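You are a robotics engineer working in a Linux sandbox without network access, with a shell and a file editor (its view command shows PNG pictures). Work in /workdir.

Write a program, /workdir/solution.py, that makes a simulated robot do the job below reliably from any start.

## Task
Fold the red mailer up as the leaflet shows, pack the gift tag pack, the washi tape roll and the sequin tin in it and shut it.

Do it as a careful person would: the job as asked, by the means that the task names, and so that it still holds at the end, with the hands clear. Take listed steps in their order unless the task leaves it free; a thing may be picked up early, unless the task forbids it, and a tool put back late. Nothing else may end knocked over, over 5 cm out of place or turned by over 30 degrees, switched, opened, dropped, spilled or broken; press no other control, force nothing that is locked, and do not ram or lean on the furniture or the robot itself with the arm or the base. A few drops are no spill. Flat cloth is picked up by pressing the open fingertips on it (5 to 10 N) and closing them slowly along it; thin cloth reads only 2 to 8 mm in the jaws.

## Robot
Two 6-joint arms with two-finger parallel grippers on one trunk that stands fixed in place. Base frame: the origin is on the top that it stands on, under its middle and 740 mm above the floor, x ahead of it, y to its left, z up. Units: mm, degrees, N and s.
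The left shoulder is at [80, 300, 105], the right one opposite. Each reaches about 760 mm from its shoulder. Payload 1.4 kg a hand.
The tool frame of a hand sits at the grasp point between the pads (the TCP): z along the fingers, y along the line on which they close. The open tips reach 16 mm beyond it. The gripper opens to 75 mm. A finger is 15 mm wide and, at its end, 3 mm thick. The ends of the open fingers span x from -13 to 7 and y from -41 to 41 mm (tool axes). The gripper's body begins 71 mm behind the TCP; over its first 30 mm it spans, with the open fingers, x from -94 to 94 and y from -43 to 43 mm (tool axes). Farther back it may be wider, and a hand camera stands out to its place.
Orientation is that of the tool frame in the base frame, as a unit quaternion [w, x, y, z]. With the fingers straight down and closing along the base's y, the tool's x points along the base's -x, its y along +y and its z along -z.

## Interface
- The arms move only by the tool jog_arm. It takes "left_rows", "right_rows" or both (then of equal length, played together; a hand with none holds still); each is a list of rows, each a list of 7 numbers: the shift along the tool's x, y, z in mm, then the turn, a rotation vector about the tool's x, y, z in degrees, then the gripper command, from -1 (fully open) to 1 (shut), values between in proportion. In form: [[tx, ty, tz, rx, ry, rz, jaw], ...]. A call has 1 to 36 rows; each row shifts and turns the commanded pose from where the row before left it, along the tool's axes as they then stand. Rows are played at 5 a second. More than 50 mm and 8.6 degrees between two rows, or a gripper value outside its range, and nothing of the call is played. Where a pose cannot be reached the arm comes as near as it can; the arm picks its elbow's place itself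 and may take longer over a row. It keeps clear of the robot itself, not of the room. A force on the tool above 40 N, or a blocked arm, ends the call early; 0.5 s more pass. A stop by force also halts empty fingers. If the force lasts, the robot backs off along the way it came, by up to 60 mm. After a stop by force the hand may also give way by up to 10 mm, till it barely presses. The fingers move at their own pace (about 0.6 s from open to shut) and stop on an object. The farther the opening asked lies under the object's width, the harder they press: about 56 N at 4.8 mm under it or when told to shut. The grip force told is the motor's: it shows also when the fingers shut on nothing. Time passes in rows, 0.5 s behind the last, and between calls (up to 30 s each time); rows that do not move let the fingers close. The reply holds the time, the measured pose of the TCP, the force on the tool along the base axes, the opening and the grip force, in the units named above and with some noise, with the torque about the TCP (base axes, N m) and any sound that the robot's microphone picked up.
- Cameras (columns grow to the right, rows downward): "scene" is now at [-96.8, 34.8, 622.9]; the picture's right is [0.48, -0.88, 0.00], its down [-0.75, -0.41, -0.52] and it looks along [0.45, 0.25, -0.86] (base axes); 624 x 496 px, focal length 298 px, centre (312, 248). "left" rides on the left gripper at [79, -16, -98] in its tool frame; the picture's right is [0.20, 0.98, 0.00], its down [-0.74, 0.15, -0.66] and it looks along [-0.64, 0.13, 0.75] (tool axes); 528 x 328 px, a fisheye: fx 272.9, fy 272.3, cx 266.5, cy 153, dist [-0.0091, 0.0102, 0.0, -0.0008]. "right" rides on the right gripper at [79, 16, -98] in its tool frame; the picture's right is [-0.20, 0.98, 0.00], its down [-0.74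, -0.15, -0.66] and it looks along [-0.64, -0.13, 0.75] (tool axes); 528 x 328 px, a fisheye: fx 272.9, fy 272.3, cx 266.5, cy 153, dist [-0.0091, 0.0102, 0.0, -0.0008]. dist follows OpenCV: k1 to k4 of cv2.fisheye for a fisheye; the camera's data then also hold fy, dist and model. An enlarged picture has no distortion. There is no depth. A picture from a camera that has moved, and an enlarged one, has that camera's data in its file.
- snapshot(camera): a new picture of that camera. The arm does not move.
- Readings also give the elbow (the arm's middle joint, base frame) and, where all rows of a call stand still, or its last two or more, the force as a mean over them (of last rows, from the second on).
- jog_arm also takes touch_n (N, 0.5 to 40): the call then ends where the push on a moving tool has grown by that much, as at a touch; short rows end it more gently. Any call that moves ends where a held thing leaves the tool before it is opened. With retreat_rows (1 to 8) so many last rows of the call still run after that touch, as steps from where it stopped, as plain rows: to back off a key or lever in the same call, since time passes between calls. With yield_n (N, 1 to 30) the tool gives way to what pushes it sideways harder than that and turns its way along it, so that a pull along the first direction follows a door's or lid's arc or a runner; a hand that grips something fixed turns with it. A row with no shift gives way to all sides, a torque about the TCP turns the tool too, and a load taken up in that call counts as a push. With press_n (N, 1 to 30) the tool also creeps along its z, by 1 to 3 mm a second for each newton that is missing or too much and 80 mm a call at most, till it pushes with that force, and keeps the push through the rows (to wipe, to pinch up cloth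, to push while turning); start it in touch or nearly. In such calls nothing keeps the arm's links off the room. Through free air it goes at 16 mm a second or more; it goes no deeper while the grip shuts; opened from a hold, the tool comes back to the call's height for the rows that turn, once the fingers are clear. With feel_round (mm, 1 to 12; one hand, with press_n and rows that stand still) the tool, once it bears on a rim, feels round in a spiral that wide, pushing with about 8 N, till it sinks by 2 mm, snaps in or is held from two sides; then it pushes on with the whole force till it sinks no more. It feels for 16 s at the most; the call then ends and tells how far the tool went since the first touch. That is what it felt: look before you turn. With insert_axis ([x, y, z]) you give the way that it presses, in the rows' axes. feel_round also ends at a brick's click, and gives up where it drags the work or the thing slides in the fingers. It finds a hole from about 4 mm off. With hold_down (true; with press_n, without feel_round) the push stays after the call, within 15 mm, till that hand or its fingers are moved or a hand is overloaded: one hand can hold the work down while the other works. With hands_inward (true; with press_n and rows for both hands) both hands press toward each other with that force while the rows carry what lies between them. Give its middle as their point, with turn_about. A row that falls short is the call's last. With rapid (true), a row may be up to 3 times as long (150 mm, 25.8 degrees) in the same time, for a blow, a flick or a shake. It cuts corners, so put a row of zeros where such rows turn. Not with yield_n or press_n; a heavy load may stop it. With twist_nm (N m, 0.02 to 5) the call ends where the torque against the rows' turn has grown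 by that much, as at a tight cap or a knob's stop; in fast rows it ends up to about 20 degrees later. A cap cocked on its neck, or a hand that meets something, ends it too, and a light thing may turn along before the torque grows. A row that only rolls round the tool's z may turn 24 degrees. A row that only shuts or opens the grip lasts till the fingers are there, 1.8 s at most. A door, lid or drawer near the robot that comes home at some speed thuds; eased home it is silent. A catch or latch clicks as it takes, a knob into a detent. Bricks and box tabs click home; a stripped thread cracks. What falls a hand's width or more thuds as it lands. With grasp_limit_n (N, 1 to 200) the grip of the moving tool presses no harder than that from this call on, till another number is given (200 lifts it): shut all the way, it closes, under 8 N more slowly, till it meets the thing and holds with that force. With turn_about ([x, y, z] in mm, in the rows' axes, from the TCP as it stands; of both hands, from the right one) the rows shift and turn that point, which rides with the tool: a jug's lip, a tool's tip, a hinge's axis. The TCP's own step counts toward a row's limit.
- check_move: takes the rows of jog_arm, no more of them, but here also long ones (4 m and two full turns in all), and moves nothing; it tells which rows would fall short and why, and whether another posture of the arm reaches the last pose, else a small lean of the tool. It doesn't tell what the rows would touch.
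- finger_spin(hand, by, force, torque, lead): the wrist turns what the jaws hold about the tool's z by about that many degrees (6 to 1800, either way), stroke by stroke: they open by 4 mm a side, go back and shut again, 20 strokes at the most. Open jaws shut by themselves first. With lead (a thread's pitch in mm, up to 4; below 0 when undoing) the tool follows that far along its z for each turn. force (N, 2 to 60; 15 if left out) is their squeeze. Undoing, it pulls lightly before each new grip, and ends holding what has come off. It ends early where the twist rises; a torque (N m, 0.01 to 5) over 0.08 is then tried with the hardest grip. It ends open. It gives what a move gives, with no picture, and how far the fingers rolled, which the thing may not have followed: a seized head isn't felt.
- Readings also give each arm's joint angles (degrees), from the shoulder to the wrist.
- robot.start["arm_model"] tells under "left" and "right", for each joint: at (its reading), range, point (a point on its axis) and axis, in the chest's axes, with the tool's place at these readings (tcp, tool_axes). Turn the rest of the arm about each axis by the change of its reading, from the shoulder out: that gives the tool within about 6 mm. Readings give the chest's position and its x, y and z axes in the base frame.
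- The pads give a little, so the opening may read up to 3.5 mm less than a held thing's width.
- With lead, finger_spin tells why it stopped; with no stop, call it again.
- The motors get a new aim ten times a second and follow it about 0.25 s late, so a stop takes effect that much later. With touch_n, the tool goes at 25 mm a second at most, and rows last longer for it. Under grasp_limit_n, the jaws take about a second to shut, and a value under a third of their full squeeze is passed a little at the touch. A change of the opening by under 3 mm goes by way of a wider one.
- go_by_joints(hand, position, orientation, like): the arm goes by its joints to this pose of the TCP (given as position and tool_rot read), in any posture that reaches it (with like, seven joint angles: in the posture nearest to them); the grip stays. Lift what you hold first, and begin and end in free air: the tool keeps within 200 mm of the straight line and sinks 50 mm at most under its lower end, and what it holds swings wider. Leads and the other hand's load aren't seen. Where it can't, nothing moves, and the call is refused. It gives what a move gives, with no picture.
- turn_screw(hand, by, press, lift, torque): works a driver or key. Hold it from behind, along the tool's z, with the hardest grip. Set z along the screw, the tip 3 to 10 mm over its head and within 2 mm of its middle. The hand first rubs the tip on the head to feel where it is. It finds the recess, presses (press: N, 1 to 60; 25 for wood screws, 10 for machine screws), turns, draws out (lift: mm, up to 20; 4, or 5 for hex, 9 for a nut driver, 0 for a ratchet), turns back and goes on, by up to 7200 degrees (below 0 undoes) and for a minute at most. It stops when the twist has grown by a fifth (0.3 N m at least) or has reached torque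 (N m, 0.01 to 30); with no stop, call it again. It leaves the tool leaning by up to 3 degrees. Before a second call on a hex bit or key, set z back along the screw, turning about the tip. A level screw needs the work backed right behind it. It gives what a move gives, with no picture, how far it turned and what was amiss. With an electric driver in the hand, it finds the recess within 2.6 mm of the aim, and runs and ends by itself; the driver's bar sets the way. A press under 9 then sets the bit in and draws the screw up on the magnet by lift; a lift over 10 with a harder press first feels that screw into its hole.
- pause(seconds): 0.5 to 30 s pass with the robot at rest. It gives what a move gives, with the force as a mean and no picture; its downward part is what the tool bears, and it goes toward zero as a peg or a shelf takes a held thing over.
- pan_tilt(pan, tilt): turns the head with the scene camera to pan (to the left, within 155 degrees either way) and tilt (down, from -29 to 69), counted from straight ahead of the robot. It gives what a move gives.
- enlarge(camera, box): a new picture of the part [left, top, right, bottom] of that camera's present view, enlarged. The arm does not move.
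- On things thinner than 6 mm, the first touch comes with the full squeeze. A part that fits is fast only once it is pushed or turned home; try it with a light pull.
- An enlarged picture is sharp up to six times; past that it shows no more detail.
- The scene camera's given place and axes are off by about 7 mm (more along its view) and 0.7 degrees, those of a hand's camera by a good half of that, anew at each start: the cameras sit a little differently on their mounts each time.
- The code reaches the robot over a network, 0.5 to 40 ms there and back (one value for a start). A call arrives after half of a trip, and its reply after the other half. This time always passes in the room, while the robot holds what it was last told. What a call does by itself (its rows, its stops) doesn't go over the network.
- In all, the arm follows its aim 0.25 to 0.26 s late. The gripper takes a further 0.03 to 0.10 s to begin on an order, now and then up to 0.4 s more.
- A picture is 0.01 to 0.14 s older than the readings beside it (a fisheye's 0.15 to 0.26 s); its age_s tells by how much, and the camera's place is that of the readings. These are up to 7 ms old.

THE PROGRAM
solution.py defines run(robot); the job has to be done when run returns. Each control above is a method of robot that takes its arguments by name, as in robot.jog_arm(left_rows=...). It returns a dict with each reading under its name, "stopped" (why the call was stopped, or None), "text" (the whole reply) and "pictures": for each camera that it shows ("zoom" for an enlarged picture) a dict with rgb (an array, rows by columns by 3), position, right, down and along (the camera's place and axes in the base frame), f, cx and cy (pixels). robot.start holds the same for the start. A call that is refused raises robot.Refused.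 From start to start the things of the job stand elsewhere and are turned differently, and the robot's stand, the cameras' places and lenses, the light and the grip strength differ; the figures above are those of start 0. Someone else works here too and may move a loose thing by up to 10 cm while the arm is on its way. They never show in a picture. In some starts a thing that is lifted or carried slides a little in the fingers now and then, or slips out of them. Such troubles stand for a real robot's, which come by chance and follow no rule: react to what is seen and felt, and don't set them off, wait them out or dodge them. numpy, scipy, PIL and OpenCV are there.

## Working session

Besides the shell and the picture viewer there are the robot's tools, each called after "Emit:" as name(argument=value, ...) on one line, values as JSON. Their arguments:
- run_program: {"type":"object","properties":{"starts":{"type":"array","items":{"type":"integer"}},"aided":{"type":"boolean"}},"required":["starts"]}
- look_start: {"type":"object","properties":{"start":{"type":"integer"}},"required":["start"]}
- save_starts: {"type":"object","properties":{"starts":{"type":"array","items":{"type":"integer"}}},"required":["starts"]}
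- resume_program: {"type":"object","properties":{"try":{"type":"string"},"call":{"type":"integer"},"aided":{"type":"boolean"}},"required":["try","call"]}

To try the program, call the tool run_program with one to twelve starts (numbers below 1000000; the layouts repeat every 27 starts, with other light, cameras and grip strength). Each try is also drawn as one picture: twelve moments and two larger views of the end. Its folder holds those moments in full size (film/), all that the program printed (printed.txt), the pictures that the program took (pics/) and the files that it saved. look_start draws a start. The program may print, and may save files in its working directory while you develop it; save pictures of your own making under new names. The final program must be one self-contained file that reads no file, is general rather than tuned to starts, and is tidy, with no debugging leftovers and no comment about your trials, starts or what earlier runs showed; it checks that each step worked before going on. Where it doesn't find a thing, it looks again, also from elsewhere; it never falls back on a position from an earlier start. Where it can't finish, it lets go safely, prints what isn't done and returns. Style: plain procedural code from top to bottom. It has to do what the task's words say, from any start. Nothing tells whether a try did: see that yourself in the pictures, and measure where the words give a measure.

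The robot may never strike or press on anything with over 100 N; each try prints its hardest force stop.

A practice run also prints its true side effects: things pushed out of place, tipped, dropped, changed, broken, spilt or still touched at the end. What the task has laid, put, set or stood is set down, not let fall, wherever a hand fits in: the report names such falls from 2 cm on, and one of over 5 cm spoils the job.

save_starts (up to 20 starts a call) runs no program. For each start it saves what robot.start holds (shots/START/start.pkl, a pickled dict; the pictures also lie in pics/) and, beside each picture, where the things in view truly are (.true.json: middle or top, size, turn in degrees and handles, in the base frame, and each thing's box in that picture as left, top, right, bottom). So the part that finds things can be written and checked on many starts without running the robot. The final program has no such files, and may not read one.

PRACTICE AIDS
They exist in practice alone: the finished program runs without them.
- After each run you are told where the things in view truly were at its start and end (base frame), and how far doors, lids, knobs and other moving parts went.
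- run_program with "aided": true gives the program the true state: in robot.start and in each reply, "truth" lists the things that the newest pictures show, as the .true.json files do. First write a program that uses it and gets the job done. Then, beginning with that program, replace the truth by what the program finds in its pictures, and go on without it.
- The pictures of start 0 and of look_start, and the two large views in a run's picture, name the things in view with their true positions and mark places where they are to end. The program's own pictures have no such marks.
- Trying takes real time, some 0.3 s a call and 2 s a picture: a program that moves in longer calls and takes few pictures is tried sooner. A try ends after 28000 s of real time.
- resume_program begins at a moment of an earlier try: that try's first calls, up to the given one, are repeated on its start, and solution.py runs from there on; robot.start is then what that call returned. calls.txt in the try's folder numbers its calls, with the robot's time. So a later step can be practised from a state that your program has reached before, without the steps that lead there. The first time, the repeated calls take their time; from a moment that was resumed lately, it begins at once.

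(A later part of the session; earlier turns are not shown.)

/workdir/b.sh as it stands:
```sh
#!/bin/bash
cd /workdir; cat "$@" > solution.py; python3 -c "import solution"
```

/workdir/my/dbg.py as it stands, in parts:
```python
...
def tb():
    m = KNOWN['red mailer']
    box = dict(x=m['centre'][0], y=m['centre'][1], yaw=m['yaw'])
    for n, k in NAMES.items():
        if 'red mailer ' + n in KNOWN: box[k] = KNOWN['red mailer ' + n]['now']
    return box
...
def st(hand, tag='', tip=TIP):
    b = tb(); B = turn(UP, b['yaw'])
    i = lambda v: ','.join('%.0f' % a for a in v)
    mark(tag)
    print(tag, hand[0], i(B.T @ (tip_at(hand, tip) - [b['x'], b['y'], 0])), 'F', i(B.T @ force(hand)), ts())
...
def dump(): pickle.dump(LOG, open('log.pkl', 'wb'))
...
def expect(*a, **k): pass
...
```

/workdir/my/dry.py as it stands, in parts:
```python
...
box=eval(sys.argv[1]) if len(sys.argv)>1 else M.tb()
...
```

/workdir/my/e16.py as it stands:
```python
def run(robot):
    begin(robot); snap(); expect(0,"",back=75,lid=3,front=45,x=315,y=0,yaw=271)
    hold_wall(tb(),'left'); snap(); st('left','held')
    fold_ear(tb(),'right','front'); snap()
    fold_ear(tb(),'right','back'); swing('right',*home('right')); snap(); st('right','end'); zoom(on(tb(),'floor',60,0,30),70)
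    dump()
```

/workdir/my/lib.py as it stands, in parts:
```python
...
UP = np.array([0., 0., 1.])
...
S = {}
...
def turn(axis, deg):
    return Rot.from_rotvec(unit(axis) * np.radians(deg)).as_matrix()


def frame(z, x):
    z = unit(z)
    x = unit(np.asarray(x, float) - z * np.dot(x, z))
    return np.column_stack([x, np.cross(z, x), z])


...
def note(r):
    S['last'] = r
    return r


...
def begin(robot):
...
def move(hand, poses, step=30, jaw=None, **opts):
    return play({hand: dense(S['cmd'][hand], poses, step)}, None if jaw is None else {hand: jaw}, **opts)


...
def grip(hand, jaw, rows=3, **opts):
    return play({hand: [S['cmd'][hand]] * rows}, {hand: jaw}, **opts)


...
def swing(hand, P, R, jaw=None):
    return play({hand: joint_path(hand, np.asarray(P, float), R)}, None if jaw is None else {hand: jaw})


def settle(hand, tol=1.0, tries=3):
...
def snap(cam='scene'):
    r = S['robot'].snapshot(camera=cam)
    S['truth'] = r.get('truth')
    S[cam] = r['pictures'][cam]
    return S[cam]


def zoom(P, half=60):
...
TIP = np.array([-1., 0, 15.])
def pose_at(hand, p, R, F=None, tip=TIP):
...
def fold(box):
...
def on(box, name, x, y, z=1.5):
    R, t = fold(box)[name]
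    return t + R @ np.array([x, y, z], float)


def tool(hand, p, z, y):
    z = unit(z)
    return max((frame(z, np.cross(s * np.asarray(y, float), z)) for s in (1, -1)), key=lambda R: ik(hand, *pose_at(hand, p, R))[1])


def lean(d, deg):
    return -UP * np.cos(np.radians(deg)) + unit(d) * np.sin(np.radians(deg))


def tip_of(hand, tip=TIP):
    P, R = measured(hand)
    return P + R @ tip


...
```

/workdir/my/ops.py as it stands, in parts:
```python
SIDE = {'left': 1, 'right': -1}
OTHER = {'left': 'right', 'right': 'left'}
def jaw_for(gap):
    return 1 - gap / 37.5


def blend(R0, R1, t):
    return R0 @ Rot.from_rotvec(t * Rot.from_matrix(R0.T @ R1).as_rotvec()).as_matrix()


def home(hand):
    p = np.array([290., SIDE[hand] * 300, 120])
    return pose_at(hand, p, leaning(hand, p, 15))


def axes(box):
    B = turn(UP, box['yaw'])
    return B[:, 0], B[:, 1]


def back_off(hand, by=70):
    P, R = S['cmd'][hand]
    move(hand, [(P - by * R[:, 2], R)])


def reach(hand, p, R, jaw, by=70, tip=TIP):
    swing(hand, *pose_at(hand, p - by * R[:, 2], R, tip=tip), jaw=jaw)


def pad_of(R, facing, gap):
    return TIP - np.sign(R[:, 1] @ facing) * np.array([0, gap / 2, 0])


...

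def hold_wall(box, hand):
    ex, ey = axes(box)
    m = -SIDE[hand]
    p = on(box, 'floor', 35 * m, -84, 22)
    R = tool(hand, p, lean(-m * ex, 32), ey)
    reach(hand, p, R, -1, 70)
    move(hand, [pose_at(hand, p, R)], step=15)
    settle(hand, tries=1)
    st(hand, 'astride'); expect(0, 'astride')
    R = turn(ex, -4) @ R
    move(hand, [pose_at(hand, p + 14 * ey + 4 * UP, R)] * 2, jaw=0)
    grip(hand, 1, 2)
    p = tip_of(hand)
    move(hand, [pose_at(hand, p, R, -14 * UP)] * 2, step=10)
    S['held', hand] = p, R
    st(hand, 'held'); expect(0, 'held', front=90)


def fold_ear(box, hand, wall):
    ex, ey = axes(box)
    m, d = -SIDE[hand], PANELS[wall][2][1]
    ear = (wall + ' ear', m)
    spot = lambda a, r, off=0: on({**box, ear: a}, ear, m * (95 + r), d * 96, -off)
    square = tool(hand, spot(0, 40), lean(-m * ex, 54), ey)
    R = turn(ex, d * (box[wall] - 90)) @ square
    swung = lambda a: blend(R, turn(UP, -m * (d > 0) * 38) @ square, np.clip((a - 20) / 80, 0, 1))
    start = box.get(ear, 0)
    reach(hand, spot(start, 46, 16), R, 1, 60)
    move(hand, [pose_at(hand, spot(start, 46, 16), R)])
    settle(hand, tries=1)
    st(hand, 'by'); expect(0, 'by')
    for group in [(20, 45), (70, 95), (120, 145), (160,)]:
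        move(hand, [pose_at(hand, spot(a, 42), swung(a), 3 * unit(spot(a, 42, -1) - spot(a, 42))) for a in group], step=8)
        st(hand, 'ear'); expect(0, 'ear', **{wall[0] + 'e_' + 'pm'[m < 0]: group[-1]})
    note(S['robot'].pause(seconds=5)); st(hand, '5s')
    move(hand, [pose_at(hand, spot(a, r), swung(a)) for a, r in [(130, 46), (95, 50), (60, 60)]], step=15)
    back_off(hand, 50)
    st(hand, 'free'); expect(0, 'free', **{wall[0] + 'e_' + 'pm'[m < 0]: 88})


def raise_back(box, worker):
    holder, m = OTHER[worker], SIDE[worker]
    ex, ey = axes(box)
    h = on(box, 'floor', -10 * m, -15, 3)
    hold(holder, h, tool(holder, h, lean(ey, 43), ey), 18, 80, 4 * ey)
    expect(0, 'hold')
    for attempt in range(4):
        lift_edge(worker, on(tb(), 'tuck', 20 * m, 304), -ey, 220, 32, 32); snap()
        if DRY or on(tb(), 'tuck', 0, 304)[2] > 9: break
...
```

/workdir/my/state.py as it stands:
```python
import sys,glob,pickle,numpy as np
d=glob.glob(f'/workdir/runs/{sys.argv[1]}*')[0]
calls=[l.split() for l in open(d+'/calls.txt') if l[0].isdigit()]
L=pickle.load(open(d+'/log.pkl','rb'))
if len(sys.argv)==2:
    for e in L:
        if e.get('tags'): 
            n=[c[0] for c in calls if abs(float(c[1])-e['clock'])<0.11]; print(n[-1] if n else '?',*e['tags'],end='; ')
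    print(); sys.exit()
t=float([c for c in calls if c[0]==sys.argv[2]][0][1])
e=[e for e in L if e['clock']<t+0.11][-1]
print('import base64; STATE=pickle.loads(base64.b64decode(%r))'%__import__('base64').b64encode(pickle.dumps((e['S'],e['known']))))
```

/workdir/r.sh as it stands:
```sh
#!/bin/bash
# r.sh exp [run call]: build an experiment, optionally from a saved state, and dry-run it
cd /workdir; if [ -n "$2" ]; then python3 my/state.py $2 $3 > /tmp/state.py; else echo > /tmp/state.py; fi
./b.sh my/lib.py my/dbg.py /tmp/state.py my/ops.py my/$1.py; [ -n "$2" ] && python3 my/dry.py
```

Emit:
resume_program(try="049_start0", call=125, aided=true)

```text
start 0: the program ran to its end; ended at 229 s after 21 calls; force stops 0; side effects: parcel front is still touched; picture: runs/050_start0/film.png
truly, at the start (base frame, mm): red mailer middle [210.0, 154.0, 2.0], turned 111.0 degrees; gift tag pack middle [198.0, 640.0, 14.0], turned 37.0 degrees; red mailer inside top [206.0, 153.0, 3.0], turned 111.0 degrees; washi tape roll middle [248.0, 565.0, 14.0], turned 34.0 degrees; sequin tin middle [299.0, 491.0, 14.0], turned 34.0 degrees; red mailer right front ear middle [252.0, 302.0, 2.0], turned to -0.0 degrees (shut 90.0, open 0.0); red mailer front wall middle [297.0, 188.0, 2.0], turned to 0.0 degrees (shut 90.0, open 0.0); red mailer left front ear middle [340.0, 73.0, 2.0], turned to -0.0 degrees (shut 90.0, open 0.0); red mailer right outer wall middle [163.0, 276.0, 2.0], turned to 0.0 degrees (shut 90.0, open 0.0); red mailer right wall top middle [150.0, 310.0, 2.0], turned to 0.0 degrees (shut 90.0, open 0.0); red mailer right inner wall middle [137.0, 343.0, 2.0], turned to 0.0 degrees (shut 90.0, open 0.0); red mailer left inner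 wall middle [282.0, -35.0, 2.0], turned to 0.0 degrees (shut 90.0, open 0.0); red mailer left outer wall middle [257.0, 32.0, 2.0], turned to 0.0 degrees (shut 90.0, open 0.0); small kit board middle [248.0, 565.0, 3.0], turned 34.0 degrees; red mailer left wall top middle [269.0, -2.0, 2.0], turned to 0.0 degrees (shut 90.0, open 0.0); red mailer right back ear middle [79.0, 235.0, 2.0], turned to 0.0 degrees (shut 90.0, open 0.0)
truly, at the end (base frame, mm): red mailer middle [318.0, 5.0, 2.0], turned -85.0 degrees; gift tag pack middle [198.0, 640.0, 14.0], turned 37.0 degrees; red mailer inside top [322.0, 6.0, 3.0], turned -85.0 degrees; washi tape roll middle [248.0, 565.0, 14.0], turned 34.0 degrees; sequin tin middle [299.0, 491.0, 14.0], turned 34.0 degrees; red mailer front wall middle [259.0, 0.0, 34.0], turned to 92.4 degrees (shut 90.0, open 0.0); red mailer left front ear middle [248.0, 122.0, 33.0], turned to 0.0 degrees (shut 90.0, open 0.0); red mailer right back ear middle [402.0, -110.0, 31.0], turned to -5.5 degrees (shut 90.0, open 0.0); red mailer right lid wing middle [422.0, -97.0, 123.0], turned to 0.1 degrees (shut 90.0, open 0.0); red mailer left outer wall middle [307.0, 136.0, 2.0], turned to 0.2 degrees (shut 90.0, open 0.0); red mailer right inner wall middle [336.0, -196.0, 2.0], turned to 0.1 degrees (shut 90.0, open 0.0); red mailer right wall top middle [333.0, -161.0, 2.0], turned to 0.1 degrees (shut 90.0, open 0.0); red mailer right outer wall middle [330.0, -125.0, 2.0], turned to 0.0 degrees (shut 90.0, open 0.0); red mailer back wall middle [389.0, 12.0, 33.0], turned to 73.9 degrees (shut 90.0, open 0.0); red mailer left wall top middle [304.0, 172.0, 2.0], turned to -0.1 degrees (shut 90.0, open 0.0); red mailer left back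 ear middle [380.0, 134.0, 31.0], turned to -5.5 degrees (shut 90.0, open 0.0)
truly, parts that move: red mailer right front ear turns from 90 (shut) to 0 (open) degrees: -0 at the start, -0 to 57 on the way, 31.4 at the end; red mailer front wall turns from 90 (shut) to 0 (open) degrees: 0 at the start, 0 to 93 on the way, 92.4 at the end; red mailer left front ear turns from 90 (shut) to 0 (open) degrees: -0 at the start, -0 to -0 on the way, 0 at the end; red mailer right outer wall turns from 90 (shut) to 0 (open) degrees: 0 at the start, 0 to 0.3 on the way, 0 at the end; red mailer right wall top turns from 90 (shut) to 0 (open) degrees: 0 at the start, -0.1 to 0.1 on the way, 0.1 at the end; red mailer right inner wall turns from 90 (shut) to 0 (open) degrees: 0 at the start, 0 to 0.1 on the way, 0.1 at the end; red mailer left inner wall turns from 90 (shut) to 0 (open) degrees: 0 at the start, -0.1 to 0 on the way, -0.1 at the end; red mailer left outer wall turns from 90 (shut) to 0 (open) degrees: 0 at the start, 0 to 0.7 on the way, 0.2 at the end
astride l -35,-87,19 F -0,-1,0 (315,-2,-89) F46 B75 L3 T-1 fe+11 be+-6 be--6
held l -36,-61,23 F -3,-3,18 (309,-7,-89) F93 B74 L2 T-1 fe+11 be+-6 be--6
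held l -36,-61,23 F -3,-3,18 (309,-7,-89) F93 B74 L2 T-1 fe+11 be+-6 be--6
by r 141,-69,36 F 1,1,-0 (309,-8,-89) F93 B74 L2 T-1 fe+11 be+-6 be--6
ear r 126,-37,36 F 2,-3,-0 (309,-8,-89) F93 B74 L2 T-1 fe+45 be+-6 be--6
ear r 106,-57,24 F 10,-4,2 (313,-5,-87) F93 B74 L2 T-1 fe+51 be+-6 be--6
ear r 99,-67,17 F 18,-0,5 (316,4,-86) F93 B74 L2 T-1 fe+57 be+-6 be--6
ear r 97,-71,14 F 16,-3,4 (316,4,-86) F93 B74 L2 T-1 fe+57 be+-6 be--6
5s r 97,-71,14 F 15,1,3 (316,5,-86) F93 B74 L2 T-1 fe+57 be+-6 be--6
free r 177,-34,61 F -1,-1,-0 (318,6,-85) F92 B74 L2 T-1 fe+31 be+-6 be--6
UNREACH right 10 11 (array([  1.4,  43.4,  67.1,  90.2,  52.9, -95.7]), np.float64(-2.2371680484398837))
STOP None [('right hand out of reach, approached as far as the arm can', 'row 11 (row 11: joint 4 at its end (1 is at the shoulder); short by 6.0 mm and 1.0 degrees)')]
 l -36,-62,23 F -4,1,19 (318,5,-85) F92 B74 L2 T-1 fe+31 be+-6 be--6
 r 183,94,68 F -0,-2,0 (318,5,-85) F92 B74 L2 T-1 fe+31 be+-6 be--6
```

```bash
cd /workdir; python3 - <<'E'
s=open('my/ops.py').read()
i=s.index("def hold_wall"); j=s.index("def fold_ear")
s=s[:i]+'''def hold_wall(box, hand, goal):
    ex, ey = axes(box)
    m = -SIDE[hand]
    p = on(box, 'floor', 35 * m, -84, 22)
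    R = tool(hand, p, lean(-m * ex, 32), ey)
    reach(hand, p, R, -1, 70)
    move(hand, [pose_at(hand, p, R)], step=15)
    settle(hand, tries=1)
    st(hand, 'astride'); expect(0, 'astride')
    R = turn(ex, 7) @ R
    move(hand, [pose_at(hand, p + 12 * ey + 4 * UP, R)] * 2, jaw=0)
    grip(hand, 1, 2)
    z = tip_of(hand)[2]
    p, R = on(goal, 'floor', 35 * m, -64.5, z), turn(UP, goal['yaw'] - box['yaw']) @ R
    move(hand, [pose_at(hand, p + 6 * UP, R)], step=15)
    settle(hand, tries=1)
    move(hand, [pose_at(hand, p, R), pose_at(hand, p, R, -14 * UP)], step=10)
    S['held', hand] = p, R
    st(hand, 'held'); expect(0, 'held', front=83, **goal)


'''+s[j:]
open('my/ops.py','w').write(s)
E
sed -i "s/hold_wall(tb(),'left')/hold_wall(tb(),'left',dict(x=275,y=0,yaw=270))/" my/e16.py
./r.sh e16 049 125 | sed 's/| l q=[^|]*|[^|]*|/|/' | cut -c1-260 | tail -14
```

```text
held | r q=[  0 -15 114  65   0   0] sl=23 |  | self r.cam-upper 74
by | r q=[ 16 -39 159  34  49 -65] sl=16 | fing-1/front ear+1 11 | self r.motor-upper 62
ear | r q=[ 18 -25 152  27  49 -62] sl=23 | fing+1/front ear+1 -1, fing-1/front ear+1 -1 | self l.body-r.body 84
ear | r q=[ 24 -16 146  20  47 -53] sl=29 | fing+1/front ear+1 -1, fing-1/front ear+1 -1 | self l.body-r.body 59
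ear | r q=[ 34 -17 149  11  42 -41] sl=26 | fing+1/front ear+1 -1, fing-1/front ear+1 -1 | self l.body-r.body 24
ear | r q=[ 37 -18 150   9  40 -38] sl=25 | fing+1/front 4, fing+1/front ear+1 -1, fing-1/front ear+1 -1 | self l.body-r.body 16
free | r q=[  4 -18 138  52  54 -84] sl=34 |  | self r.body-upper 110
by | r q=[  7  23 106  57  55 -79] sl=31 | fing+1/back ear+1 9, fing+1/wing+1 5, rack/wing+1 9 | self l.cam-upper 117
ear | r q=[ 12  -1 132  29  51 -52] sl=37 | fing+1/back ear+1 -1, fing-1/back ear+1 -1, rack/wing+1 7, body/wing+1 10 | self l.cam-upper 117
ear | r q=[ 31 -21 152  -3  19 -13] sl=23 | fing+1/back ear+1 -1, fing-1/back ear+1 -1 | self l.body-r.body 75
ear | r q=[ 37 -12 149  -9  12  -9] sl=26 | fing+1/back ear+1 -1, fing-1/back ear+1 -1 | self l.body-r.body 58
ear | r q=[ 37  -9 147 -11  12  -9] sl=28 | fing+1/back ear+1 -1, fing-1/back 12, fing-1/back ear+1 -1 | self l.body-r.body 61
free | r q=[  5 -19 138  39  49 -52] sl=37 |  | self r.cam-upper 95
calls 23 rows 134
```

Emit:
resume_program(try="049_start0", call=125, aided=true)

```text
start 0: the program ran to its end; ended at 251 s after 34 calls; force stops 0; side effects: parcel front is still touched; picture: runs/051_start0/film.png
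truly, at the start (base frame, mm): red mailer middle [210.0, 154.0, 2.0], turned 111.0 degrees; gift tag pack middle [198.0, 640.0, 14.0], turned 37.0 degrees; red mailer inside top [206.0, 153.0, 3.0], turned 111.0 degrees; washi tape roll middle [248.0, 565.0, 14.0], turned 34.0 degrees; sequin tin middle [299.0, 491.0, 14.0], turned 34.0 degrees; red mailer right front ear middle [252.0, 302.0, 2.0], turned to -0.0 degrees (shut 90.0, open 0.0); red mailer front wall middle [297.0, 188.0, 2.0], turned to 0.0 degrees (shut 90.0, open 0.0); red mailer left front ear middle [340.0, 73.0, 2.0], turned to -0.0 degrees (shut 90.0, open 0.0); red mailer right outer wall middle [163.0, 276.0, 2.0], turned to 0.0 degrees (shut 90.0, open 0.0); red mailer right wall top middle [150.0, 310.0, 2.0], turned to 0.0 degrees (shut 90.0, open 0.0); red mailer right inner wall middle [137.0, 343.0, 2.0], turned to 0.0 degrees (shut 90.0, open 0.0); red mailer left inner wall middle [282.0, -35.0, 2.0], turned to 0.0 degrees (shut 90.0, open 0.0); red mailer left outer wall middle [257.0, 32.0, 2.0], turned to 0.0 degrees (shut 90.0, open 0.0); small kit board middle [248.0, 565.0, 3.0], turned 34.0 degrees; red mailer left wall top middle [269.0, -2.0, 2.0], turned to 0.0 degrees (shut 90.0, open 0.0); red mailer right back ear middle [79.0, 235.0, 2.0], turned to 0.0 degrees (shut 90.0, open 0.0)
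truly, at the end (base frame, mm): red mailer middle [273.0, 15.0, 2.0], turned -87.0 degrees; gift tag pack middle [198.0, 640.0, 14.0], turned 37.0 degrees; red mailer inside top [277.0, 15.0, 3.0], turned -87.0 degrees; washi tape roll middle [248.0, 565.0, 14.0], turned 34.0 degrees; sequin tin middle [299.0, 491.0, 14.0], turned 34.0 degrees; red mailer front wall middle [207.0, 11.0, 34.0], turned to 83.0 degrees (shut 90.0, open 0.0); red mailer left front ear middle [201.0, 134.0, 32.0], turned to -0.0 degrees (shut 90.0, open 0.0); red mailer left outer wall middle [266.0, 145.0, 2.0], turned to 0.7 degrees (shut 90.0, open 0.0); red mailer back wall middle [338.0, 18.0, 34.0], turned to 83.9 degrees (shut 90.0, open 0.0); red mailer right front ear middle [239.0, -79.0, 36.0], turned to 97.0 degrees (shut 90.0, open 0.0); red mailer left wall top middle [265.0, 181.0, 2.0], turned to -0.1 degrees (shut 90.0, open 0.0); red mailer left back ear middle [334.0, 140.0, 32.0], turned to -5.4 degrees (shut 90.0, open 0.0); red mailer lid middle [344.0, 18.0, 126.0], turned to 2.9 degrees (shut 90.0, open 0.0); red mailer right inner wall middle [282.0, -187.0, 3.0], turned to 0.6 degrees (shut 90.0, open 0.0); red mailer left inner wall middle [263.0, 217.0, 3.0], turned to -0.1 degrees (shut 90.0, open 0.0); red mailer left lid wing middle [339.0, 129.0, 127.0], turned to -0.2 degrees (shut 90.0, open 0.0)
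truly, parts that move: red mailer right front ear turns from 90 (shut) to 0 (open) degrees: -0 at the start, -0 to 166 on the way, 97 at the end; red mailer front wall turns from 90 (shut) to 0 (open) degrees: 0 at the start, 0 to 84.1 on the way, 83 at the end; red mailer left front ear turns from 90 (shut) to 0 (open) degrees: -0 at the start, -0 to -0 on the way, -0 at the end; red mailer right outer wall turns from 90 (shut) to 0 (open) degrees: 0 at the start, -2.7 to 0.8 on the way, 0 at the end; red mailer right wall top turns from 90 (shut) to 0 (open) degrees: 0 at the start, 0 to 1.5 on the way, 1 at the end; red mailer right inner wall turns from 90 (shut) to 0 (open) degrees: 0 at the start, 0 to 0.6 on the way, 0.6 at the end; red mailer left inner wall turns from 90 (shut) to 0 (open) degrees: 0 at the start, -0.1 to 0 on the way, -0.1 at the end; red mailer left outer wall turns from 90 (shut) to 0 (open) degrees: 0 at the start, 0 to 1 on the way, 0.7 at the end
astride l -36,-86,21 F 0,0,1 (315,-2,-89) F46 B75 L3 T-1 fe+11 be+-6 be--6
held l -38,-68,25 F 0,2,17 (273,2,-90) F82 B74 L2 T-1 fe+11 be+-6 be--6
held l -38,-68,25 F 0,2,17 (273,2,-90) F82 B74 L2 T-1 fe+11 be+-6 be--6
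by r 144,-73,35 F 1,1,1 (273,2,-90) F82 B74 L2 T-1 fe+11 be+-6 be--6
ear r 126,-30,40 F 1,-3,-0 (273,2,-90) F82 B74 L2 T-1 fe+59 be+-6 be--6
ear r 92,-25,41 F 1,-2,-0 (273,2,-90) F82 B74 L2 T-1 fe+103 be+-6 be--6
ear r 60,-51,36 F 1,0,-0 (273,2,-90) F82 B74 L2 T-1 fe+158 be+-6 be--6
ear r 58,-57,34 F 2,3,1 (273,2,-90) F82 B74 L2 T-1 fe+166 be+-6 be--6
5s r 58,-56,34 F 1,3,1 (272,2,-90) F82 B74 L2 T-1 fe+166 be+-6 be--6
free r 169,-19,63 F -3,-2,-0 (272,2,-90) F82 B74 L2 T-1 fe+97 be+-6 be--6
by r 140,92,25 F 1,2,0 (272,2,-90) F82 B75 L2 T-1 fe+97 be+-6 be--6
ear r 126,45,47 F 3,5,0 (272,2,-90 t2 z3) F84 B96 L2 T-1 fe+97 be+22 w+8 be--6
ear r 116,44,54 F 11,5,-0 (273,9,-88 t1 z3) F83 B97 L2 T-1 fe+97 be+33 w+49 o+-3 t+2 be--6
ear r 100,54,53 F 11,-2,3 (276,17,-85) F82 B91 L6 T-1 fe+97 be+58 w+118 t+1 be--6
ear r 99,67,52 F 9,-1,3 (276,17,-85) F82 B80 L6 T-1 fe+97 be+62 w+109 t+1 be--6
5s r 100,67,52 F 9,-1,2 (276,18,-85) F82 B80 L6 T-1 fe+97 be+62 w+109 t+1 be--6
free r 177,-2,77 F -0,1,-1 (273,15,-87) F83 B84 L6 T-1 fe+97 be+35 w+60 be--6
end r 311,-3,120 F -1,-1,-1 (273,15,-87) F83 B84 L3 T-1 fe+97 be+35 w+60 be--5
```

```bash
cd /workdir; python3 my/state.py 051; python3 - <<'E'
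s=open('my/ops.py').read()
s=s.replace("""    square = tool(hand, spot(0, 40), lean(-m * ex, 54), ey)
    R = turn(ex, d * (box[wall] - 90)) @ square
""","""    R = frame(lean(-m * ex, 56), -ey) if d > 0 else tool(hand, spot(0, 40), lean(-m * ex, 54), ey)
""")
s=s.replace("blend(R, turn(UP, -m * (d > 0) * 38) @ square, np.clip((a - 20) / 80, 0, 1))","turn(UP, -m * (d > 0) * np.clip((a - 30) / 2.2, 0, 42)) @ R")
s=s.replace("(120, 145), (160,)]","(120, 148)]")
open('my/ops.py','w').write(s)
E
cat > my/e17.py <<'E'
def run(robot):
    begin(robot); snap(); expect(0,"",back=75,lid=3,front=82,fe_p=97)
    fold_ear(tb(),'right','back'); swing('right',*home('right')); snap(); st('right','end'); zoom(on(tb(),'floor',60,0,30),70)
    dump()
E
./r.sh e17 051 145 | sed 's/| l q=[^|]*|[^|]*|/|/' | cut -c1-260 | tail -14
```

```text
129 astride; 135 held held; 138 by; 139 ear; 140 ear; 141 ear; 142 ear; 143 5s; 146 free; 149 by; 150 ear; 151 ear; 152 ear; 153 ear; 154 5s; 156 free; 159 end; 
 | r q=[  4 -20 139  51  54 -83] sl=34 |  | self r.body-upper 108
by | r q=[  2  25 112  40  56   4] sl=32 | fing+1/back ear+1 6, fing-1/back ear+1 7 | self l.cam-upper 117
ear | r q=[  4   8 132  23  54  20] sl=34 | fing+1/back ear+1 -1, fing-1/back ear+1 -1 | self l.cam-upper 117
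ear | r q=[ 16 -11 156 -11  36  61] sl=19 | fing+1/back ear+1 -1, fing-1/back ear+1 -1 | self l.body-r.cam 82
ear | r q=[ 28  -9 158 -24  17  78] sl=17 | fing+1/back 12, fing+1/back ear+1 -1, fing+1/wing+1 10, fing-1/back ear+1 -1 | self l.body-r.cam 26
free | r q=[ -5  -6 138  36  55  15] sl=33 |  | self r.cam-upper 79
calls 8 rows 55
```

Emit:
resume_program(try="051_start0", call=146, aided=true)

```text
start 0: the program ran to its end; ended at 251 s after 13 calls; force stops 0; side effects: parcel front is still touched; picture: runs/052_start0/film.png
truly, at the start (base frame, mm): red mailer middle [210.0, 154.0, 2.0], turned 111.0 degrees; gift tag pack middle [198.0, 640.0, 14.0], turned 37.0 degrees; red mailer inside top [206.0, 153.0, 3.0], turned 111.0 degrees; washi tape roll middle [248.0, 565.0, 14.0], turned 34.0 degrees; sequin tin middle [299.0, 491.0, 14.0], turned 34.0 degrees; red mailer right front ear middle [252.0, 302.0, 2.0], turned to -0.0 degrees (shut 90.0, open 0.0); red mailer front wall middle [297.0, 188.0, 2.0], turned to 0.0 degrees (shut 90.0, open 0.0); red mailer left front ear middle [340.0, 73.0, 2.0], turned to -0.0 degrees (shut 90.0, open 0.0); red mailer right outer wall middle [163.0, 276.0, 2.0], turned to 0.0 degrees (shut 90.0, open 0.0); red mailer right wall top middle [150.0, 310.0, 2.0], turned to 0.0 degrees (shut 90.0, open 0.0); red mailer right inner wall middle [137.0, 343.0, 2.0], turned to 0.0 degrees (shut 90.0, open 0.0); red mailer left inner wall middle [282.0, -35.0, 2.0], turned to 0.0 degrees (shut 90.0, open 0.0); red mailer left outer wall middle [257.0, 32.0, 2.0], turned to 0.0 degrees (shut 90.0, open 0.0); small kit board middle [248.0, 565.0, 3.0], turned 34.0 degrees; red mailer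 left wall top middle [269.0, -2.0, 2.0], turned to 0.0 degrees (shut 90.0, open 0.0); red mailer right back ear middle [79.0, 235.0, 2.0], turned to 0.0 degrees (shut 90.0, open 0.0)
truly, at the end (base frame, mm): red mailer middle [272.0, 2.0, 2.0], turned -90.0 degrees; gift tag pack middle [198.0, 640.0, 14.0], turned 37.0 degrees; red mailer inside top [276.0, 2.0, 3.0], turned -90.0 degrees; washi tape roll middle [248.0, 565.0, 14.0], turned 34.0 degrees; sequin tin middle [299.0, 491.0, 14.0], turned 34.0 degrees; red mailer front wall middle [207.0, 2.0, 33.0], turned to 82.4 degrees (shut 90.0, open 0.0); red mailer left front ear middle [206.0, 124.0, 32.0], turned to -0.0 degrees (shut 90.0, open 0.0); red mailer left outer wall middle [272.0, 133.0, 2.0], turned to 0.1 degrees (shut 90.0, open 0.0); red mailer right front ear middle [234.0, -90.0, 36.0], turned to 97.0 degrees (shut 90.0, open 0.0); red mailer left wall top middle [272.0, 169.0, 2.0], turned to -0.1 degrees (shut 90.0, open 0.0); red mailer back wall middle [347.0, 2.0, 31.0], turned to 66.5 degrees (shut 90.0, open 0.0); red mailer right inner wall middle [273.0, -200.0, 3.0], turned to -0.0 degrees (shut 90.0, open 0.0); red mailer left back ear middle [348.0, 124.0, 29.0], turned to -5.4 degrees (shut 90.0, open 0.0); red mailer left inner wall middle [272.0, 204.0, 2.0], turned to -0.1 degrees (shut 90.0, open 0.0); red mailer right back ear middle [322.0, -96.0, 41.0], turned to 84.7 degrees (shut 90.0, open 0.0); red mailer right wall top middle [273.0, -165.0, 2.0], turned to -0.0 degrees (shut 90.0, open 0.0)
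truly, parts that move: red mailer right front ear turns from 90 (shut) to 0 (open) degrees: -0 at the start, -0 to 166 on the way, 97 at the end; red mailer front wall turns from 90 (shut) to 0 (open) degrees: 0 at the start, 0 to 82.5 on the way, 82.4 at the end; red mailer left front ear turns from 90 (shut) to 0 (open) degrees: -0 at the start, -0 to -0 on the way, -0 at the end; red mailer right outer wall turns from 90 (shut) to 0 (open) degrees: 0 at the start, 0 to 0.8 on the way, 0.7 at the end; red mailer right wall top turns from 90 (shut) to 0 (open) degrees: 0 at the start, 0 to 0 on the way, -0 at the end; red mailer right inner wall turns from 90 (shut) to 0 (open) degrees: 0 at the start, 0 to 0 on the way, -0 at the end; red mailer left inner wall turns from 90 (shut) to 0 (open) degrees: 0 at the start, -0.1 to 0 on the way, -0.1 at the end; red mailer left outer wall turns from 90 (shut) to 0 (open) degrees: 0 at the start, 0 to 0.2 on the way, 0.1 at the end
by r 139,91,27 F 1,1,-0 (272,2,-90) F82 B74 L2 T-1 fe+97 be+-6 be--6
ear r 121,31,44 F 2,2,0 (272,2,-90) F82 B77 L2 T-1 fe+97 be+66 be--6
ear r 88,27,50 F 2,1,0 (272,2,-90) F82 B72 L2 T-1 fe+97 be+105 be--6
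ear r 59,48,45 F 1,-2,1 (272,2,-90) F82 B66 L2 T-1 fe+97 be+145 be--6
5s r 59,48,46 F 1,-2,1 (272,2,-90) F82 B66 L2 T-1 fe+97 be+146 be--6
free r 163,5,70 F -1,1,-2 (272,2,-90) F82 B66 L2 T-1 fe+97 be+85 be--6
end r 300,14,115 F 0,0,-2 (272,2,-90) F82 B66 L2 T-1 fe+97 be+85 be--5
```

```bash
cd /workdir; python3 my/state.py 052; python3 - <<'E'
s=open('my/ops.py').read()
j=s.index("def raise_back")
s=s[:j]+'''def roll_side(box, worker):
    holder, m = OTHER[worker], -SIDE[worker]
    ex, ey = axes(box)
    held, square = S['held', holder]
    leant = lambda a, b=0: turn(ex, b) @ frame(lean(-m * ex, a), -ey)
    pivot, Q = on(box, 'floor', -98 * m, 0, 0), turn(ey, -9 * m)
    reach(worker, on(box, 'floor', 250 * m, 0, 14), leant(56), 1, 30)
    move(holder, [pose_at(holder, held, square), pose_at(holder, pivot + Q @ (held - pivot) + 3 * UP, Q @ square)], step=8)
    move(worker, [pose_at(worker, on(box, 'floor', 250 * m, 0, 14), leant(56))])
    settle(worker, tries=1); snap()
    st(worker, 'tilted')
    move(worker, [pose_at(worker, on(box, 'floor', 208 * m, 0, 14), leant(56))], step=10)
    st(worker, 'under'); expect(0, 'under', outer_p=15)
    held, square = held + 3 * ey, turn(ex, -8) @ square
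    move(holder, [pose_at(holder, held, square), pose_at(holder, held, square, -14 * UP)], step=8)
    S['held', holder] = held, square
    st(worker, 'flat'); expect(0, 'flat', front=90)

    def at(o, t, i, tilt, front, n, tip=TIP, r=208):
        shape = {**box, ('outer', m): o, ('top', m): t, ('inner', m): i}
        return pose_at(worker, on(shape, ('inner', m), r * m, -5, 0), leant(tilt, front), n * fold(shape)['inner', m][0][:, 2], tip)

    for shapes in [[(20, 3, 5, 56, 0, 1), (40, 5, 10, 52, 0, 1)], [(62, 8, 12, 45, 5, 2), (82, 12, 18, 35, 12, 2)], [(85, 25, 30, 20, 20, 3), (85, 40, 45, 5, 25, 4)]]:
        move(worker, [at(*s) for s in shapes], step=8)
        o, t, i = shapes[-1][:3]
        st(worker, 'roll'); expect(0, 'roll', outer_p=o, top_p=t, inner_p=i)
    snap(); zoom(on(box, 'floor', 80 * m, 0, 40), 60)
    pad = lambda gap: pad_of(leant(0, 25), m * ex, gap)
    for gap in (20, 40, 58):
        move(worker, [at(85, 40, 45, 0, 25, 4, pad(gap))] * 2, jaw=jaw_for(gap))
    st(worker, 'open', pad(58)); expect(0, 'open')
    for z, gap in [(55, 58), (40, 50), (28, 40)]:
        move(worker, [pose_at(worker, on(box, 'floor', 104 * m, -5, z), leant(0, 25), -3 * UP, pad(-gap))], step=5, jaw=jaw_for(gap))
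        st(worker, 'comb', pad(gap)); expect(0, 'comb')
    snap(); zoom(on(box, 'floor', 80 * m, 0, 40), 60)
    for gap in (30, 20, 10, 0):
        move(worker, [pose_at(worker, on(box, 'floor', 101 * m, -5, 24), leant(0, 25), None, pad(-max(gap, 10)))] * 2, jaw=jaw_for(gap))
        st(worker, 'pinch', pad(gap)); print(S['last'][worker + '_width'], [v for k, v in S['last'].items() if 'sound' in k or 'hear' in k])
    expect(0, 'pinch', outer_p=90, top_p=90, inner_p=90)
    grip(worker, jaw_for(40)); back_off(worker, 70)
    st(worker, 'done')


'''+s[j:]
open('my/ops.py','w').write(s)
E
cat > my/e17.py <<'E'
def run(robot):
    begin(robot); snap(); expect(0,"",back=66,lid=3,front=82,fe_p=97,be_p=85)
    roll_side(tb(),'right'); swing('right',*home('right')); snap(); st('right','end'); zoom(on(tb(),'floor',60,0,30),70)
    dump()
E
./r.sh e17 052 157 | sed 's/| l q=[^|]*|[^|]*|/|/' | cut -c1-260 | tail -14
```

```text
150 by; 151 ear; 152 ear; 153 ear; 154 5s; 156 free; 159 end; 
roll | r q=[ -4   2 127  56  52  -6] sl=32 | fing+1/inner+1 -1, fing-1/inner+1 -0 | self r.cam-upper 63
roll | r q=[ 25 -13 125  42  26  28] sl=46 | fing+1/inner+1 -1, fing-1/inner+1 -0 | self l.body-r.fing 62
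!! line 632 self l.body-r.body 4
roll | r q=[ 53  -3 115  48 -16  49] sl=40 | fing+1/inner+1 -1, fing-1/inner+1 -1 | self l.body-r.body 4
open | r q=[ 51  -5 116  52 -19  48] sl=36 | fing+1/inner+1 -1 | self l.body-r.body 24
comb | r q=[ 53   0 118  47 -20  51] sl=41 | fing+1/inner+1 -1, fing-1/outer+1 -1, fing-1/top+1 -1, fing-1/inner+1 2 | self l.body-r.body 5
comb | r q=[ 53   0 121  43 -20  50] sl=45 | fing+1/inner+1 -1, fing-1/outer+1 -1, fing-1/top+1 -1, fing-1/inner+1 2 | self l.body-r.body 11
comb | r q=[ 52   0 124  40 -19  49] sl=48 | fing+1/inner+1 -1, fing-1/front ear+1 12, fing-1/back ear+1 10, fing-1/outer+1 -1, fing-1/top+1 -1, fing-1/inner+1 2 | self l.body-r.body 18
30.0 []
20.0 []
9.999999999999998 []
0.0 []
pinch | r q=[ 51  -2 127  38 -19  48] sl=48 | fing+1/front ear+1 -1, fing+1/back ear+1 9, fing+1/outer+1 1, fing+1/top+1 -1, fing+1/inner+1 -1, fing-1/front ear+1 3, fing-1/back ear+1 8, fing-1/outer+1 -1, fing-1/top+1 -1, fing-1/inner+1 3 | self l.body-r.body
calls 21 rows 95
```

```bash
cd /workdir; ./r.sh e17 052 159 | sed 's/| l q=[^|]*|[^|]*|/|/' | cut -c1-260 | head -4
```

```text
 | r q=[  0 -15 114  65   0   0] sl=23 |  | self r.cam-upper 74
under | r q=[-12  17 129  51  54 -22] sl=34 | fing+1/inner+1 -1, fing-1/inner+1 6 | self r.cam-upper 60
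flat | r q=[-12  17 129  51  54 -22] sl=34 | fing+1/inner+1 -1, fing-1/inner+1 6 | self r.cam-upper 60
roll | r q=[ -4   2 127  56  52  -6] sl=32 | fing+1/inner+1 -1, fing-1/inner+1 -0 | self r.cam-upper 63
```

Emit:
resume_program(try="052_start0", call=159, aided=true)

```text
start 0: the program ran to its end; ended at 291 s after 30 calls; force stops 0; side effects: parcel front is still touched; picture: runs/053_start0/film.png
truly, at the start (base frame, mm): red mailer middle [210.0, 154.0, 2.0], turned 111.0 degrees; gift tag pack middle [198.0, 640.0, 14.0], turned 37.0 degrees; red mailer inside top [206.0, 153.0, 3.0], turned 111.0 degrees; washi tape roll middle [248.0, 565.0, 14.0], turned 34.0 degrees; sequin tin middle [299.0, 491.0, 14.0], turned 34.0 degrees; red mailer right front ear middle [252.0, 302.0, 2.0], turned to -0.0 degrees (shut 90.0, open 0.0); red mailer front wall middle [297.0, 188.0, 2.0], turned to 0.0 degrees (shut 90.0, open 0.0); red mailer left front ear middle [340.0, 73.0, 2.0], turned to -0.0 degrees (shut 90.0, open 0.0); red mailer right outer wall middle [163.0, 276.0, 2.0], turned to 0.0 degrees (shut 90.0, open 0.0); red mailer right wall top middle [150.0, 310.0, 2.0], turned to 0.0 degrees (shut 90.0, open 0.0); red mailer right inner wall middle [137.0, 343.0, 2.0], turned to 0.0 degrees (shut 90.0, open 0.0); red mailer left inner wall middle [282.0, -35.0, 2.0], turned to 0.0 degrees (shut 90.0, open 0.0); red mailer left outer wall middle [257.0, 32.0, 2.0], turned to 0.0 degrees (shut 90.0, open 0.0); small kit board middle [248.0, 565.0, 3.0], turned 34.0 degrees; red mailer left wall top middle [269.0, -2.0, 2.0], turned to 0.0 degrees (shut 90.0, open 0.0); red mailer right back ear middle [79.0, 235.0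, 2.0], turned to 0.0 degrees (shut 90.0, open 0.0)
truly, at the end (base frame, mm): red mailer middle [267.0, 3.0, 2.0], turned -91.0 degrees; red mailer inside top [271.0, 3.0, 3.0], turned -91.0 degrees; washi tape roll middle [248.0, 565.0, 14.0], turned 34.0 degrees; sequin tin middle [299.0, 491.0, 14.0], turned 34.0 degrees; red mailer front wall middle [206.0, 5.0, 34.0], turned to 91.6 degrees (shut 90.0, open 0.0); red mailer left front ear middle [208.0, 127.0, 33.0], turned to -0.2 degrees (shut 90.0, open 0.0); red mailer left outer wall middle [269.0, 134.0, 2.0], turned to 0.6 degrees (shut 90.0, open 0.0); red mailer right front ear middle [231.0, -87.0, 32.0], turned to 97.0 degrees (shut 90.0, open 0.0); red mailer left wall top middle [270.0, 170.0, 2.0], turned to 1.2 degrees (shut 90.0, open 0.0); red mailer back wall middle [340.0, 2.0, 32.0], turned to 69.0 degrees (shut 90.0, open 0.0); red mailer left back ear middle [344.0, 124.0, 30.0], turned to -5.4 degrees (shut 90.0, open 0.0); red mailer left inner wall middle [271.0, 205.0, 4.0], turned to 1.2 degrees (shut 90.0, open 0.0); red mailer right outer wall middle [264.0, -116.0, 26.0], turned to 49.7 degrees (shut 90.0, open 0.0); red mailer right back ear middle [312.0, -95.0, 40.0], turned to 84.7 degrees (shut 90.0, open 0.0); red mailer right inner wall middle [264.0, -115.0, 79.0], turned to 64.9 degrees (shut 90.0, open 0.0); red mailer right wall top middle [264.0, -138.0, 55.0], turned to 23.2 degrees (shut 90.0, open 0.0)
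truly, parts that move: red mailer right front ear turns from 90 (shut) to 0 (open) degrees: -0 at the start, -0 to 112.5 on the way, 97 at the end; red mailer front wall turns from 90 (shut) to 0 (open) degrees: 0 at the start, 0 to 91.6 on the way, 91.6 at the end; red mailer left front ear turns from 90 (shut) to 0 (open) degrees: -0 at the start, -0.2 to -0 on the way, -0.2 at the end; red mailer right outer wall turns from 90 (shut) to 0 (open) degrees: 0 at the start, 0 to 91 on the way, 49.7 at the end; red mailer right wall top turns from 90 (shut) to 0 (open) degrees: 0 at the start, 0 to 50.7 on the way, 23.2 at the end; red mailer right inner wall turns from 90 (shut) to 0 (open) degrees: 0 at the start, 0 to 110.6 on the way, 64.9 at the end; red mailer left inner wall turns from 90 (shut) to 0 (open) degrees: 0 at the start, -0.1 to 1.5 on the way, 1.2 at the end; red mailer left outer wall turns from 90 (shut) to 0 (open) degrees: 0 at the start, 0 to 2.2 on the way, 0.6 at the end
tilted r 252,3,13 F 0,-0,-0 (269,6,-91 t7 z19) F83 B67 L2 T-1 fe+97 be+85 be--5 o-2 t-3 i-2
under r 212,7,13 F 1,1,-0 (269,6,-91 t7 z19) F83 B67 L2 T-1 fe+97 be+85 be--5 o-2 t-3 i-2
flat r 210,5,12 F 2,1,-1 (268,4,-90) F91 B67 L2 T-1 fe+97 be+85 o+10 t+6 i+6 be--5 t-1 i-1
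roll r 176,-1,77 F 2,-0,-1 (268,4,-90) F91 B67 L2 T-1 fe+97 be+85 o+38 t+8 i+7 be--5 t-1 i-1
roll r 95,-4,106 F 1,-1,-1 (268,4,-90) F91 B67 L2 T-1 fe+97 be+89 o+89 t+6 i+5 be--5 t-1 i-1
roll r 75,-4,82 F 4,-3,6 (268,4,-90) F91 B67 L2 T-1 fe+98 be+99 o+91 t+51 i+16 be--5 t-1 i-1
open r 70,-2,78 F 1,0,4 (268,4,-90) F91 B67 L2 T-1 fe+104 be+98 o+91 t+45 i+38 be--5 t-1 i-1
comb r 56,-0,65 F 1,-0,6 (268,4,-90) F91 B67 L2 T-1 fe+109 be+95 o+91 t+28 i+79 be--5 t-1 i-1
comb r 50,5,58 F 0,-2,11 (268,4,-90) F91 B67 L2 T-1 fe+105 be+93 o+91 t+22 i+90 be--5 t-1 i-1
comb r 57,6,57 F 3,-4,18 (268,4,-90) F91 B67 L2 T-1 fe+111 be+92 o+91 t+14 i+100 be--5 t-1 i-1
pinch r 64,7,57 F 6,-7,20 (268,4,-90) F91 B67 L2 T-1 fe+112 be+92 o+91 t+10 i+106 be--5 t-1 i-1
38.4 []
pinch r 70,7,57 F 5,-7,18 (269,4,-90) F91 B67 L2 T-1 fe+108 be+91 o+91 t+8 i+109 be--5 t-1 i-1
35.8 []
pinch r 77,7,58 F 4,-6,18 (269,5,-90) F91 B68 L2 T-1 fe+100 be+91 o+91 t+8 i+109 be--5 t-1 i-1
34.5 []
pinch r 83,7,57 F 5,-6,18 (269,5,-90) F91 B69 L2 T-1 fe+100 be+91 o+91 t+8 i+111 be--5 t-1 i-1
32.5 []
done r 96,-26,84 F -1,1,-2 (267,3,-91) F92 B69 L2 T-1 fe+97 be+85 o+65 t+27 i+76 be--5 t-1 i-1
end r 301,28,116 F -1,-0,-1 (267,3,-91) F92 B69 L2 T-1 fe+97 be+85 o+50 t+23 i+65 be--5 t-1 i-1
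```

```bash
cd /workdir; python3 - <<'E'
s=open('my/ops.py').read()
j=s.index("def roll_side")
s=s[:j]+'''def square_back(box, hand):
    ex, ey = axes(box)
    m = -SIDE[hand]
    R = frame(lean(-m * ex, 60), -ey)
    at = lambda x, y, z, F=None: pose_at(hand, on(box, 'floor', m * x, y, z), R, F)
    swing(hand, *at(135, 105, 55), jaw=1)
    move(hand, [at(80, 105, 36)], step=15)
    st(hand, 'behind'); expect(0, 'behind')
    move(hand, [at(80, 68, 40, -2 * ey), at(80, 66, 40, -5 * ey)], step=8)
    note(S['robot'].pause(seconds=5)); st(hand, 'square'); expect(0, 'square', back=90)
    move(hand, [at(80, 66, 40), at(85, 88, 40), at(150, 88, 50)], step=8)
    st(hand, 'free'); expect(0, 'free', back=85)


'''+s[j:]
open('my/ops.py','w').write(s)
E
sed -i "s/    roll_side(tb/    square_back(tb(),'right'); snap(); roll_side(tb/" my/e17.py
./r.sh e17 052 159 | sed 's/| l q=[^|]*|[^|]*|/|/' | cut -c1-260 | head -5
```

```text
 | r q=[  0 -15 114  65   0   0] sl=23 |  | self r.cam-upper 74
behind | r q=[ 10  26 112  24  58  20] sl=30 | fing+1/back 12, fing+1/back ear+1 12, fing+1/wing+1 1, rack/wing+1 4, body/wing+1 -1 | self l.cam-upper 117
square | r q=[ 11  19 123  19  58  22] sl=30 | fing+1/back -1, fing+1/lid 10, fing+1/back ear+1 -1, fing+1/wing+1 2, fing-1/back -1, fing-1/back ear+1 -1, rack/wing+1 -1, body/wing+1 -0 | self l.cam-upper 117
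free | r q=[ -1  24 111  46  60  -2] sl=28 |  | self l.cam-upper 117
under | r q=[-12  17 129  51  54 -22] sl=34 | fing+1/inner+1 -1, fing-1/inner+1 6 | self r.cam-upper 60
```

Emit:
resume_program(try="052_start0", call=159, aided=true)

```text
start 0: the program ran to its end; ended at 295 s after 30 calls; force stops 0; side effects: parcel front is still touched; parcel right side is still touched; parcel right inner is still touched; picture: runs/054_start0/film.png
truly, at the start (base frame, mm): red mailer middle [210.0, 154.0, 2.0], turned 111.0 degrees; gift tag pack middle [198.0, 640.0, 14.0], turned 37.0 degrees; red mailer inside top [206.0, 153.0, 3.0], turned 111.0 degrees; washi tape roll middle [248.0, 565.0, 14.0], turned 34.0 degrees; sequin tin middle [299.0, 491.0, 14.0], turned 34.0 degrees; red mailer right front ear middle [252.0, 302.0, 2.0], turned to -0.0 degrees (shut 90.0, open 0.0); red mailer front wall middle [297.0, 188.0, 2.0], turned to 0.0 degrees (shut 90.0, open 0.0); red mailer left front ear middle [340.0, 73.0, 2.0], turned to -0.0 degrees (shut 90.0, open 0.0); red mailer right outer wall middle [163.0, 276.0, 2.0], turned to 0.0 degrees (shut 90.0, open 0.0); red mailer right wall top middle [150.0, 310.0, 2.0], turned to 0.0 degrees (shut 90.0, open 0.0); red mailer right inner wall middle [137.0, 343.0, 2.0], turned to 0.0 degrees (shut 90.0, open 0.0); red mailer left inner wall middle [282.0, -35.0, 2.0], turned to 0.0 degrees (shut 90.0, open 0.0); red mailer left outer wall middle [257.0, 32.0, 2.0], turned to 0.0 degrees (shut 90.0, open 0.0); small kit board middle [248.0, 565.0, 3.0], turned 34.0 degrees; red mailer left wall top middle [269.0, -2.0, 2.0], turned to 0.0 degrees (shut 90.0, open 0.0); red mailer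 right back ear middle [79.0, 235.0, 2.0], turned to 0.0 degrees (shut 90.0, open 0.0)
truly, at the end (base frame, mm): red mailer middle [269.0, 4.0, 2.0], turned -90.0 degrees; red mailer inside top [273.0, 4.0, 3.0], turned -90.0 degrees; washi tape roll middle [248.0, 565.0, 14.0], turned 34.0 degrees; sequin tin middle [299.0, 491.0, 14.0], turned 34.0 degrees; red mailer right inner wall middle [269.0, -81.0, 37.0], turned to 85.4 degrees (shut 90.0, open 0.0); red mailer right outer wall middle [269.0, -95.0, 34.0], turned to 89.1 degrees (shut 90.0, open 0.0); red mailer right wall top middle [269.0, -92.0, 67.0], turned to 80.2 degrees (shut 90.0, open 0.0); red mailer right front ear middle [236.0, -91.0, 32.0], turned to 90.3 degrees (shut 90.0, open 0.0); red mailer front wall middle [208.0, 4.0, 34.0], turned to 91.0 degrees (shut 90.0, open 0.0); red mailer right back ear middle [306.0, -92.0, 35.0], turned to 89.4 degrees (shut 90.0, open 0.0); red mailer left front ear middle [208.0, 126.0, 33.0], turned to -0.2 degrees (shut 90.0, open 0.0); red mailer left outer wall middle [269.0, 135.0, 2.0], turned to 0.7 degrees (shut 90.0, open 0.0); red mailer right lid wing middle [338.0, -108.0, 127.0], turned to 1.2 degrees (shut 90.0, open 0.0); red mailer back wall middle [333.0, 4.0, 34.0], turned to 85.1 degrees (shut 90.0, open 0.0); red mailer left wall top middle [269.0, 170.0, 2.0], turned to 1.2 degrees (shut 90.0, open 0.0); red mailer lid middle [338.0, 4.0, 126.0], turned to 2.7 degrees (shut 90.0, open 0.0)
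truly, parts that move: red mailer right front ear turns from 90 (shut) to 0 (open) degrees: -0 at the start, -0 to 97 on the way, 90.3 at the end; red mailer front wall turns from 90 (shut) to 0 (open) degrees: 0 at the start, 0 to 91.1 on the way, 91 at the end; red mailer left front ear turns from 90 (shut) to 0 (open) degrees: -0 at the start, -0.3 to -0 on the way, -0.2 at the end; red mailer right outer wall turns from 90 (shut) to 0 (open) degrees: 0 at the start, 0 to 90.6 on the way, 89.1 at the end; red mailer right wall top turns from 90 (shut) to 0 (open) degrees: 0 at the start, 0 to 95.8 on the way, 80.2 at the end; red mailer right inner wall turns from 90 (shut) to 0 (open) degrees: 0 at the start, 0 to 85.4 on the way, 85.4 at the end; red mailer left inner wall turns from 90 (shut) to 0 (open) degrees: 0 at the start, -0.1 to 1.3 on the way, 1.2 at the end; red mailer left outer wall turns from 90 (shut) to 0 (open) degrees: 0 at the start, 0 to 2.2 on the way, 0.7 at the end
behind r 91,103,40 F 4,-0,1 (274,4,-89) F82 B68 L2 T-1 fe+97 be+85 be--5
square r 84,67,36 F 3,6,-0 (271,3,-90 t1 z3) F84 B92 L3 T-1 fe+97 be+85 w+1 be--5
free r 149,82,48 F -2,-3,-1 (271,3,-90) F83 B84 L3 T-1 fe+97 be+85 w+1 be--5
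tilted r 250,4,14 F 0,-0,-0 (268,5,-91 t7 z19) F83 B83 L3 T-1 fe+97 be+85 w+1 be--5 o-2 t-4 i-1
under r 210,7,15 F 1,2,-1 (268,5,-91 t7 z19) F83 B83 L3 T-1 fe+97 be+85 w+1 be--5 o-2 t-4 i-1
flat r 209,2,14 F 1,1,-1 (269,3,-90) F91 B83 L3 T-1 fe+97 be+85 w+1 o+10 t+7 i+6 be--5 t-1 i-1
roll r 175,-4,79 F 3,-0,-2 (269,3,-90) F91 B83 L3 T-1 fe+97 be+85 w+1 o+40 t+8 i+7 be--5 t-1 i-1
roll r 93,-9,105 F 2,-3,-1 (269,3,-90) F91 B82 L3 T-1 fe+97 be+90 w+1 o+90 t+6 i+5 be--5 t-1 i-1
roll r 66,-10,78 F 2,-1,2 (269,3,-90) F91 B82 L3 T-1 fe+97 be+92 w+1 o+91 t+67 i+12 be--5 t-1 i-1
open r 60,-8,77 F -1,1,2 (269,3,-90) F91 B83 L3 T-1 fe+97 be+89 w+1 o+85 t+80 i+10 be--5 t-1 i-1
comb r 49,-8,60 F 1,1,4 (269,3,-90) F91 B84 L3 T-1 fe+97 be+99 w+1 o+91 t+81 i+25 be--5 t-1 i-1
comb r 50,-6,45 F -0,-1,3 (269,3,-90) F91 B84 L3 T-1 fe+97 be+92 w+1 o+90 t+89 i+34 be--5 t-1 i-1
comb r 60,-4,34 F -1,-0,3 (269,3,-90) F91 B85 L3 T-1 fe+97 be+92 w+1 o+90 t+94 i+46 be--5 t-1 i-1
pinch r 70,-3,32 F -1,0,3 (269,3,-90) F91 B86 L3 T-1 fe+94 be+91 w+1 o+90 t+96 i+57 be--5 t-1 i-1
30.3 []
STOP stopped in row 2 (right hand): the held thing left the tool; the commanded pose is now the measured one []
 l -35,-61,27 F -1,0,1 (269,4,-90) F91 B85 L3 T-1 fe+90 be+89 w+1 o+89 t+80 i+85 be--5 t-1 i-1
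 r 91,-3,33 F 0,-0,-1 (269,4,-90) F91 B85 L3 T-1 fe+90 be+89 w+1 o+89 t+80 i+85 be--5 t-1 i-1
```

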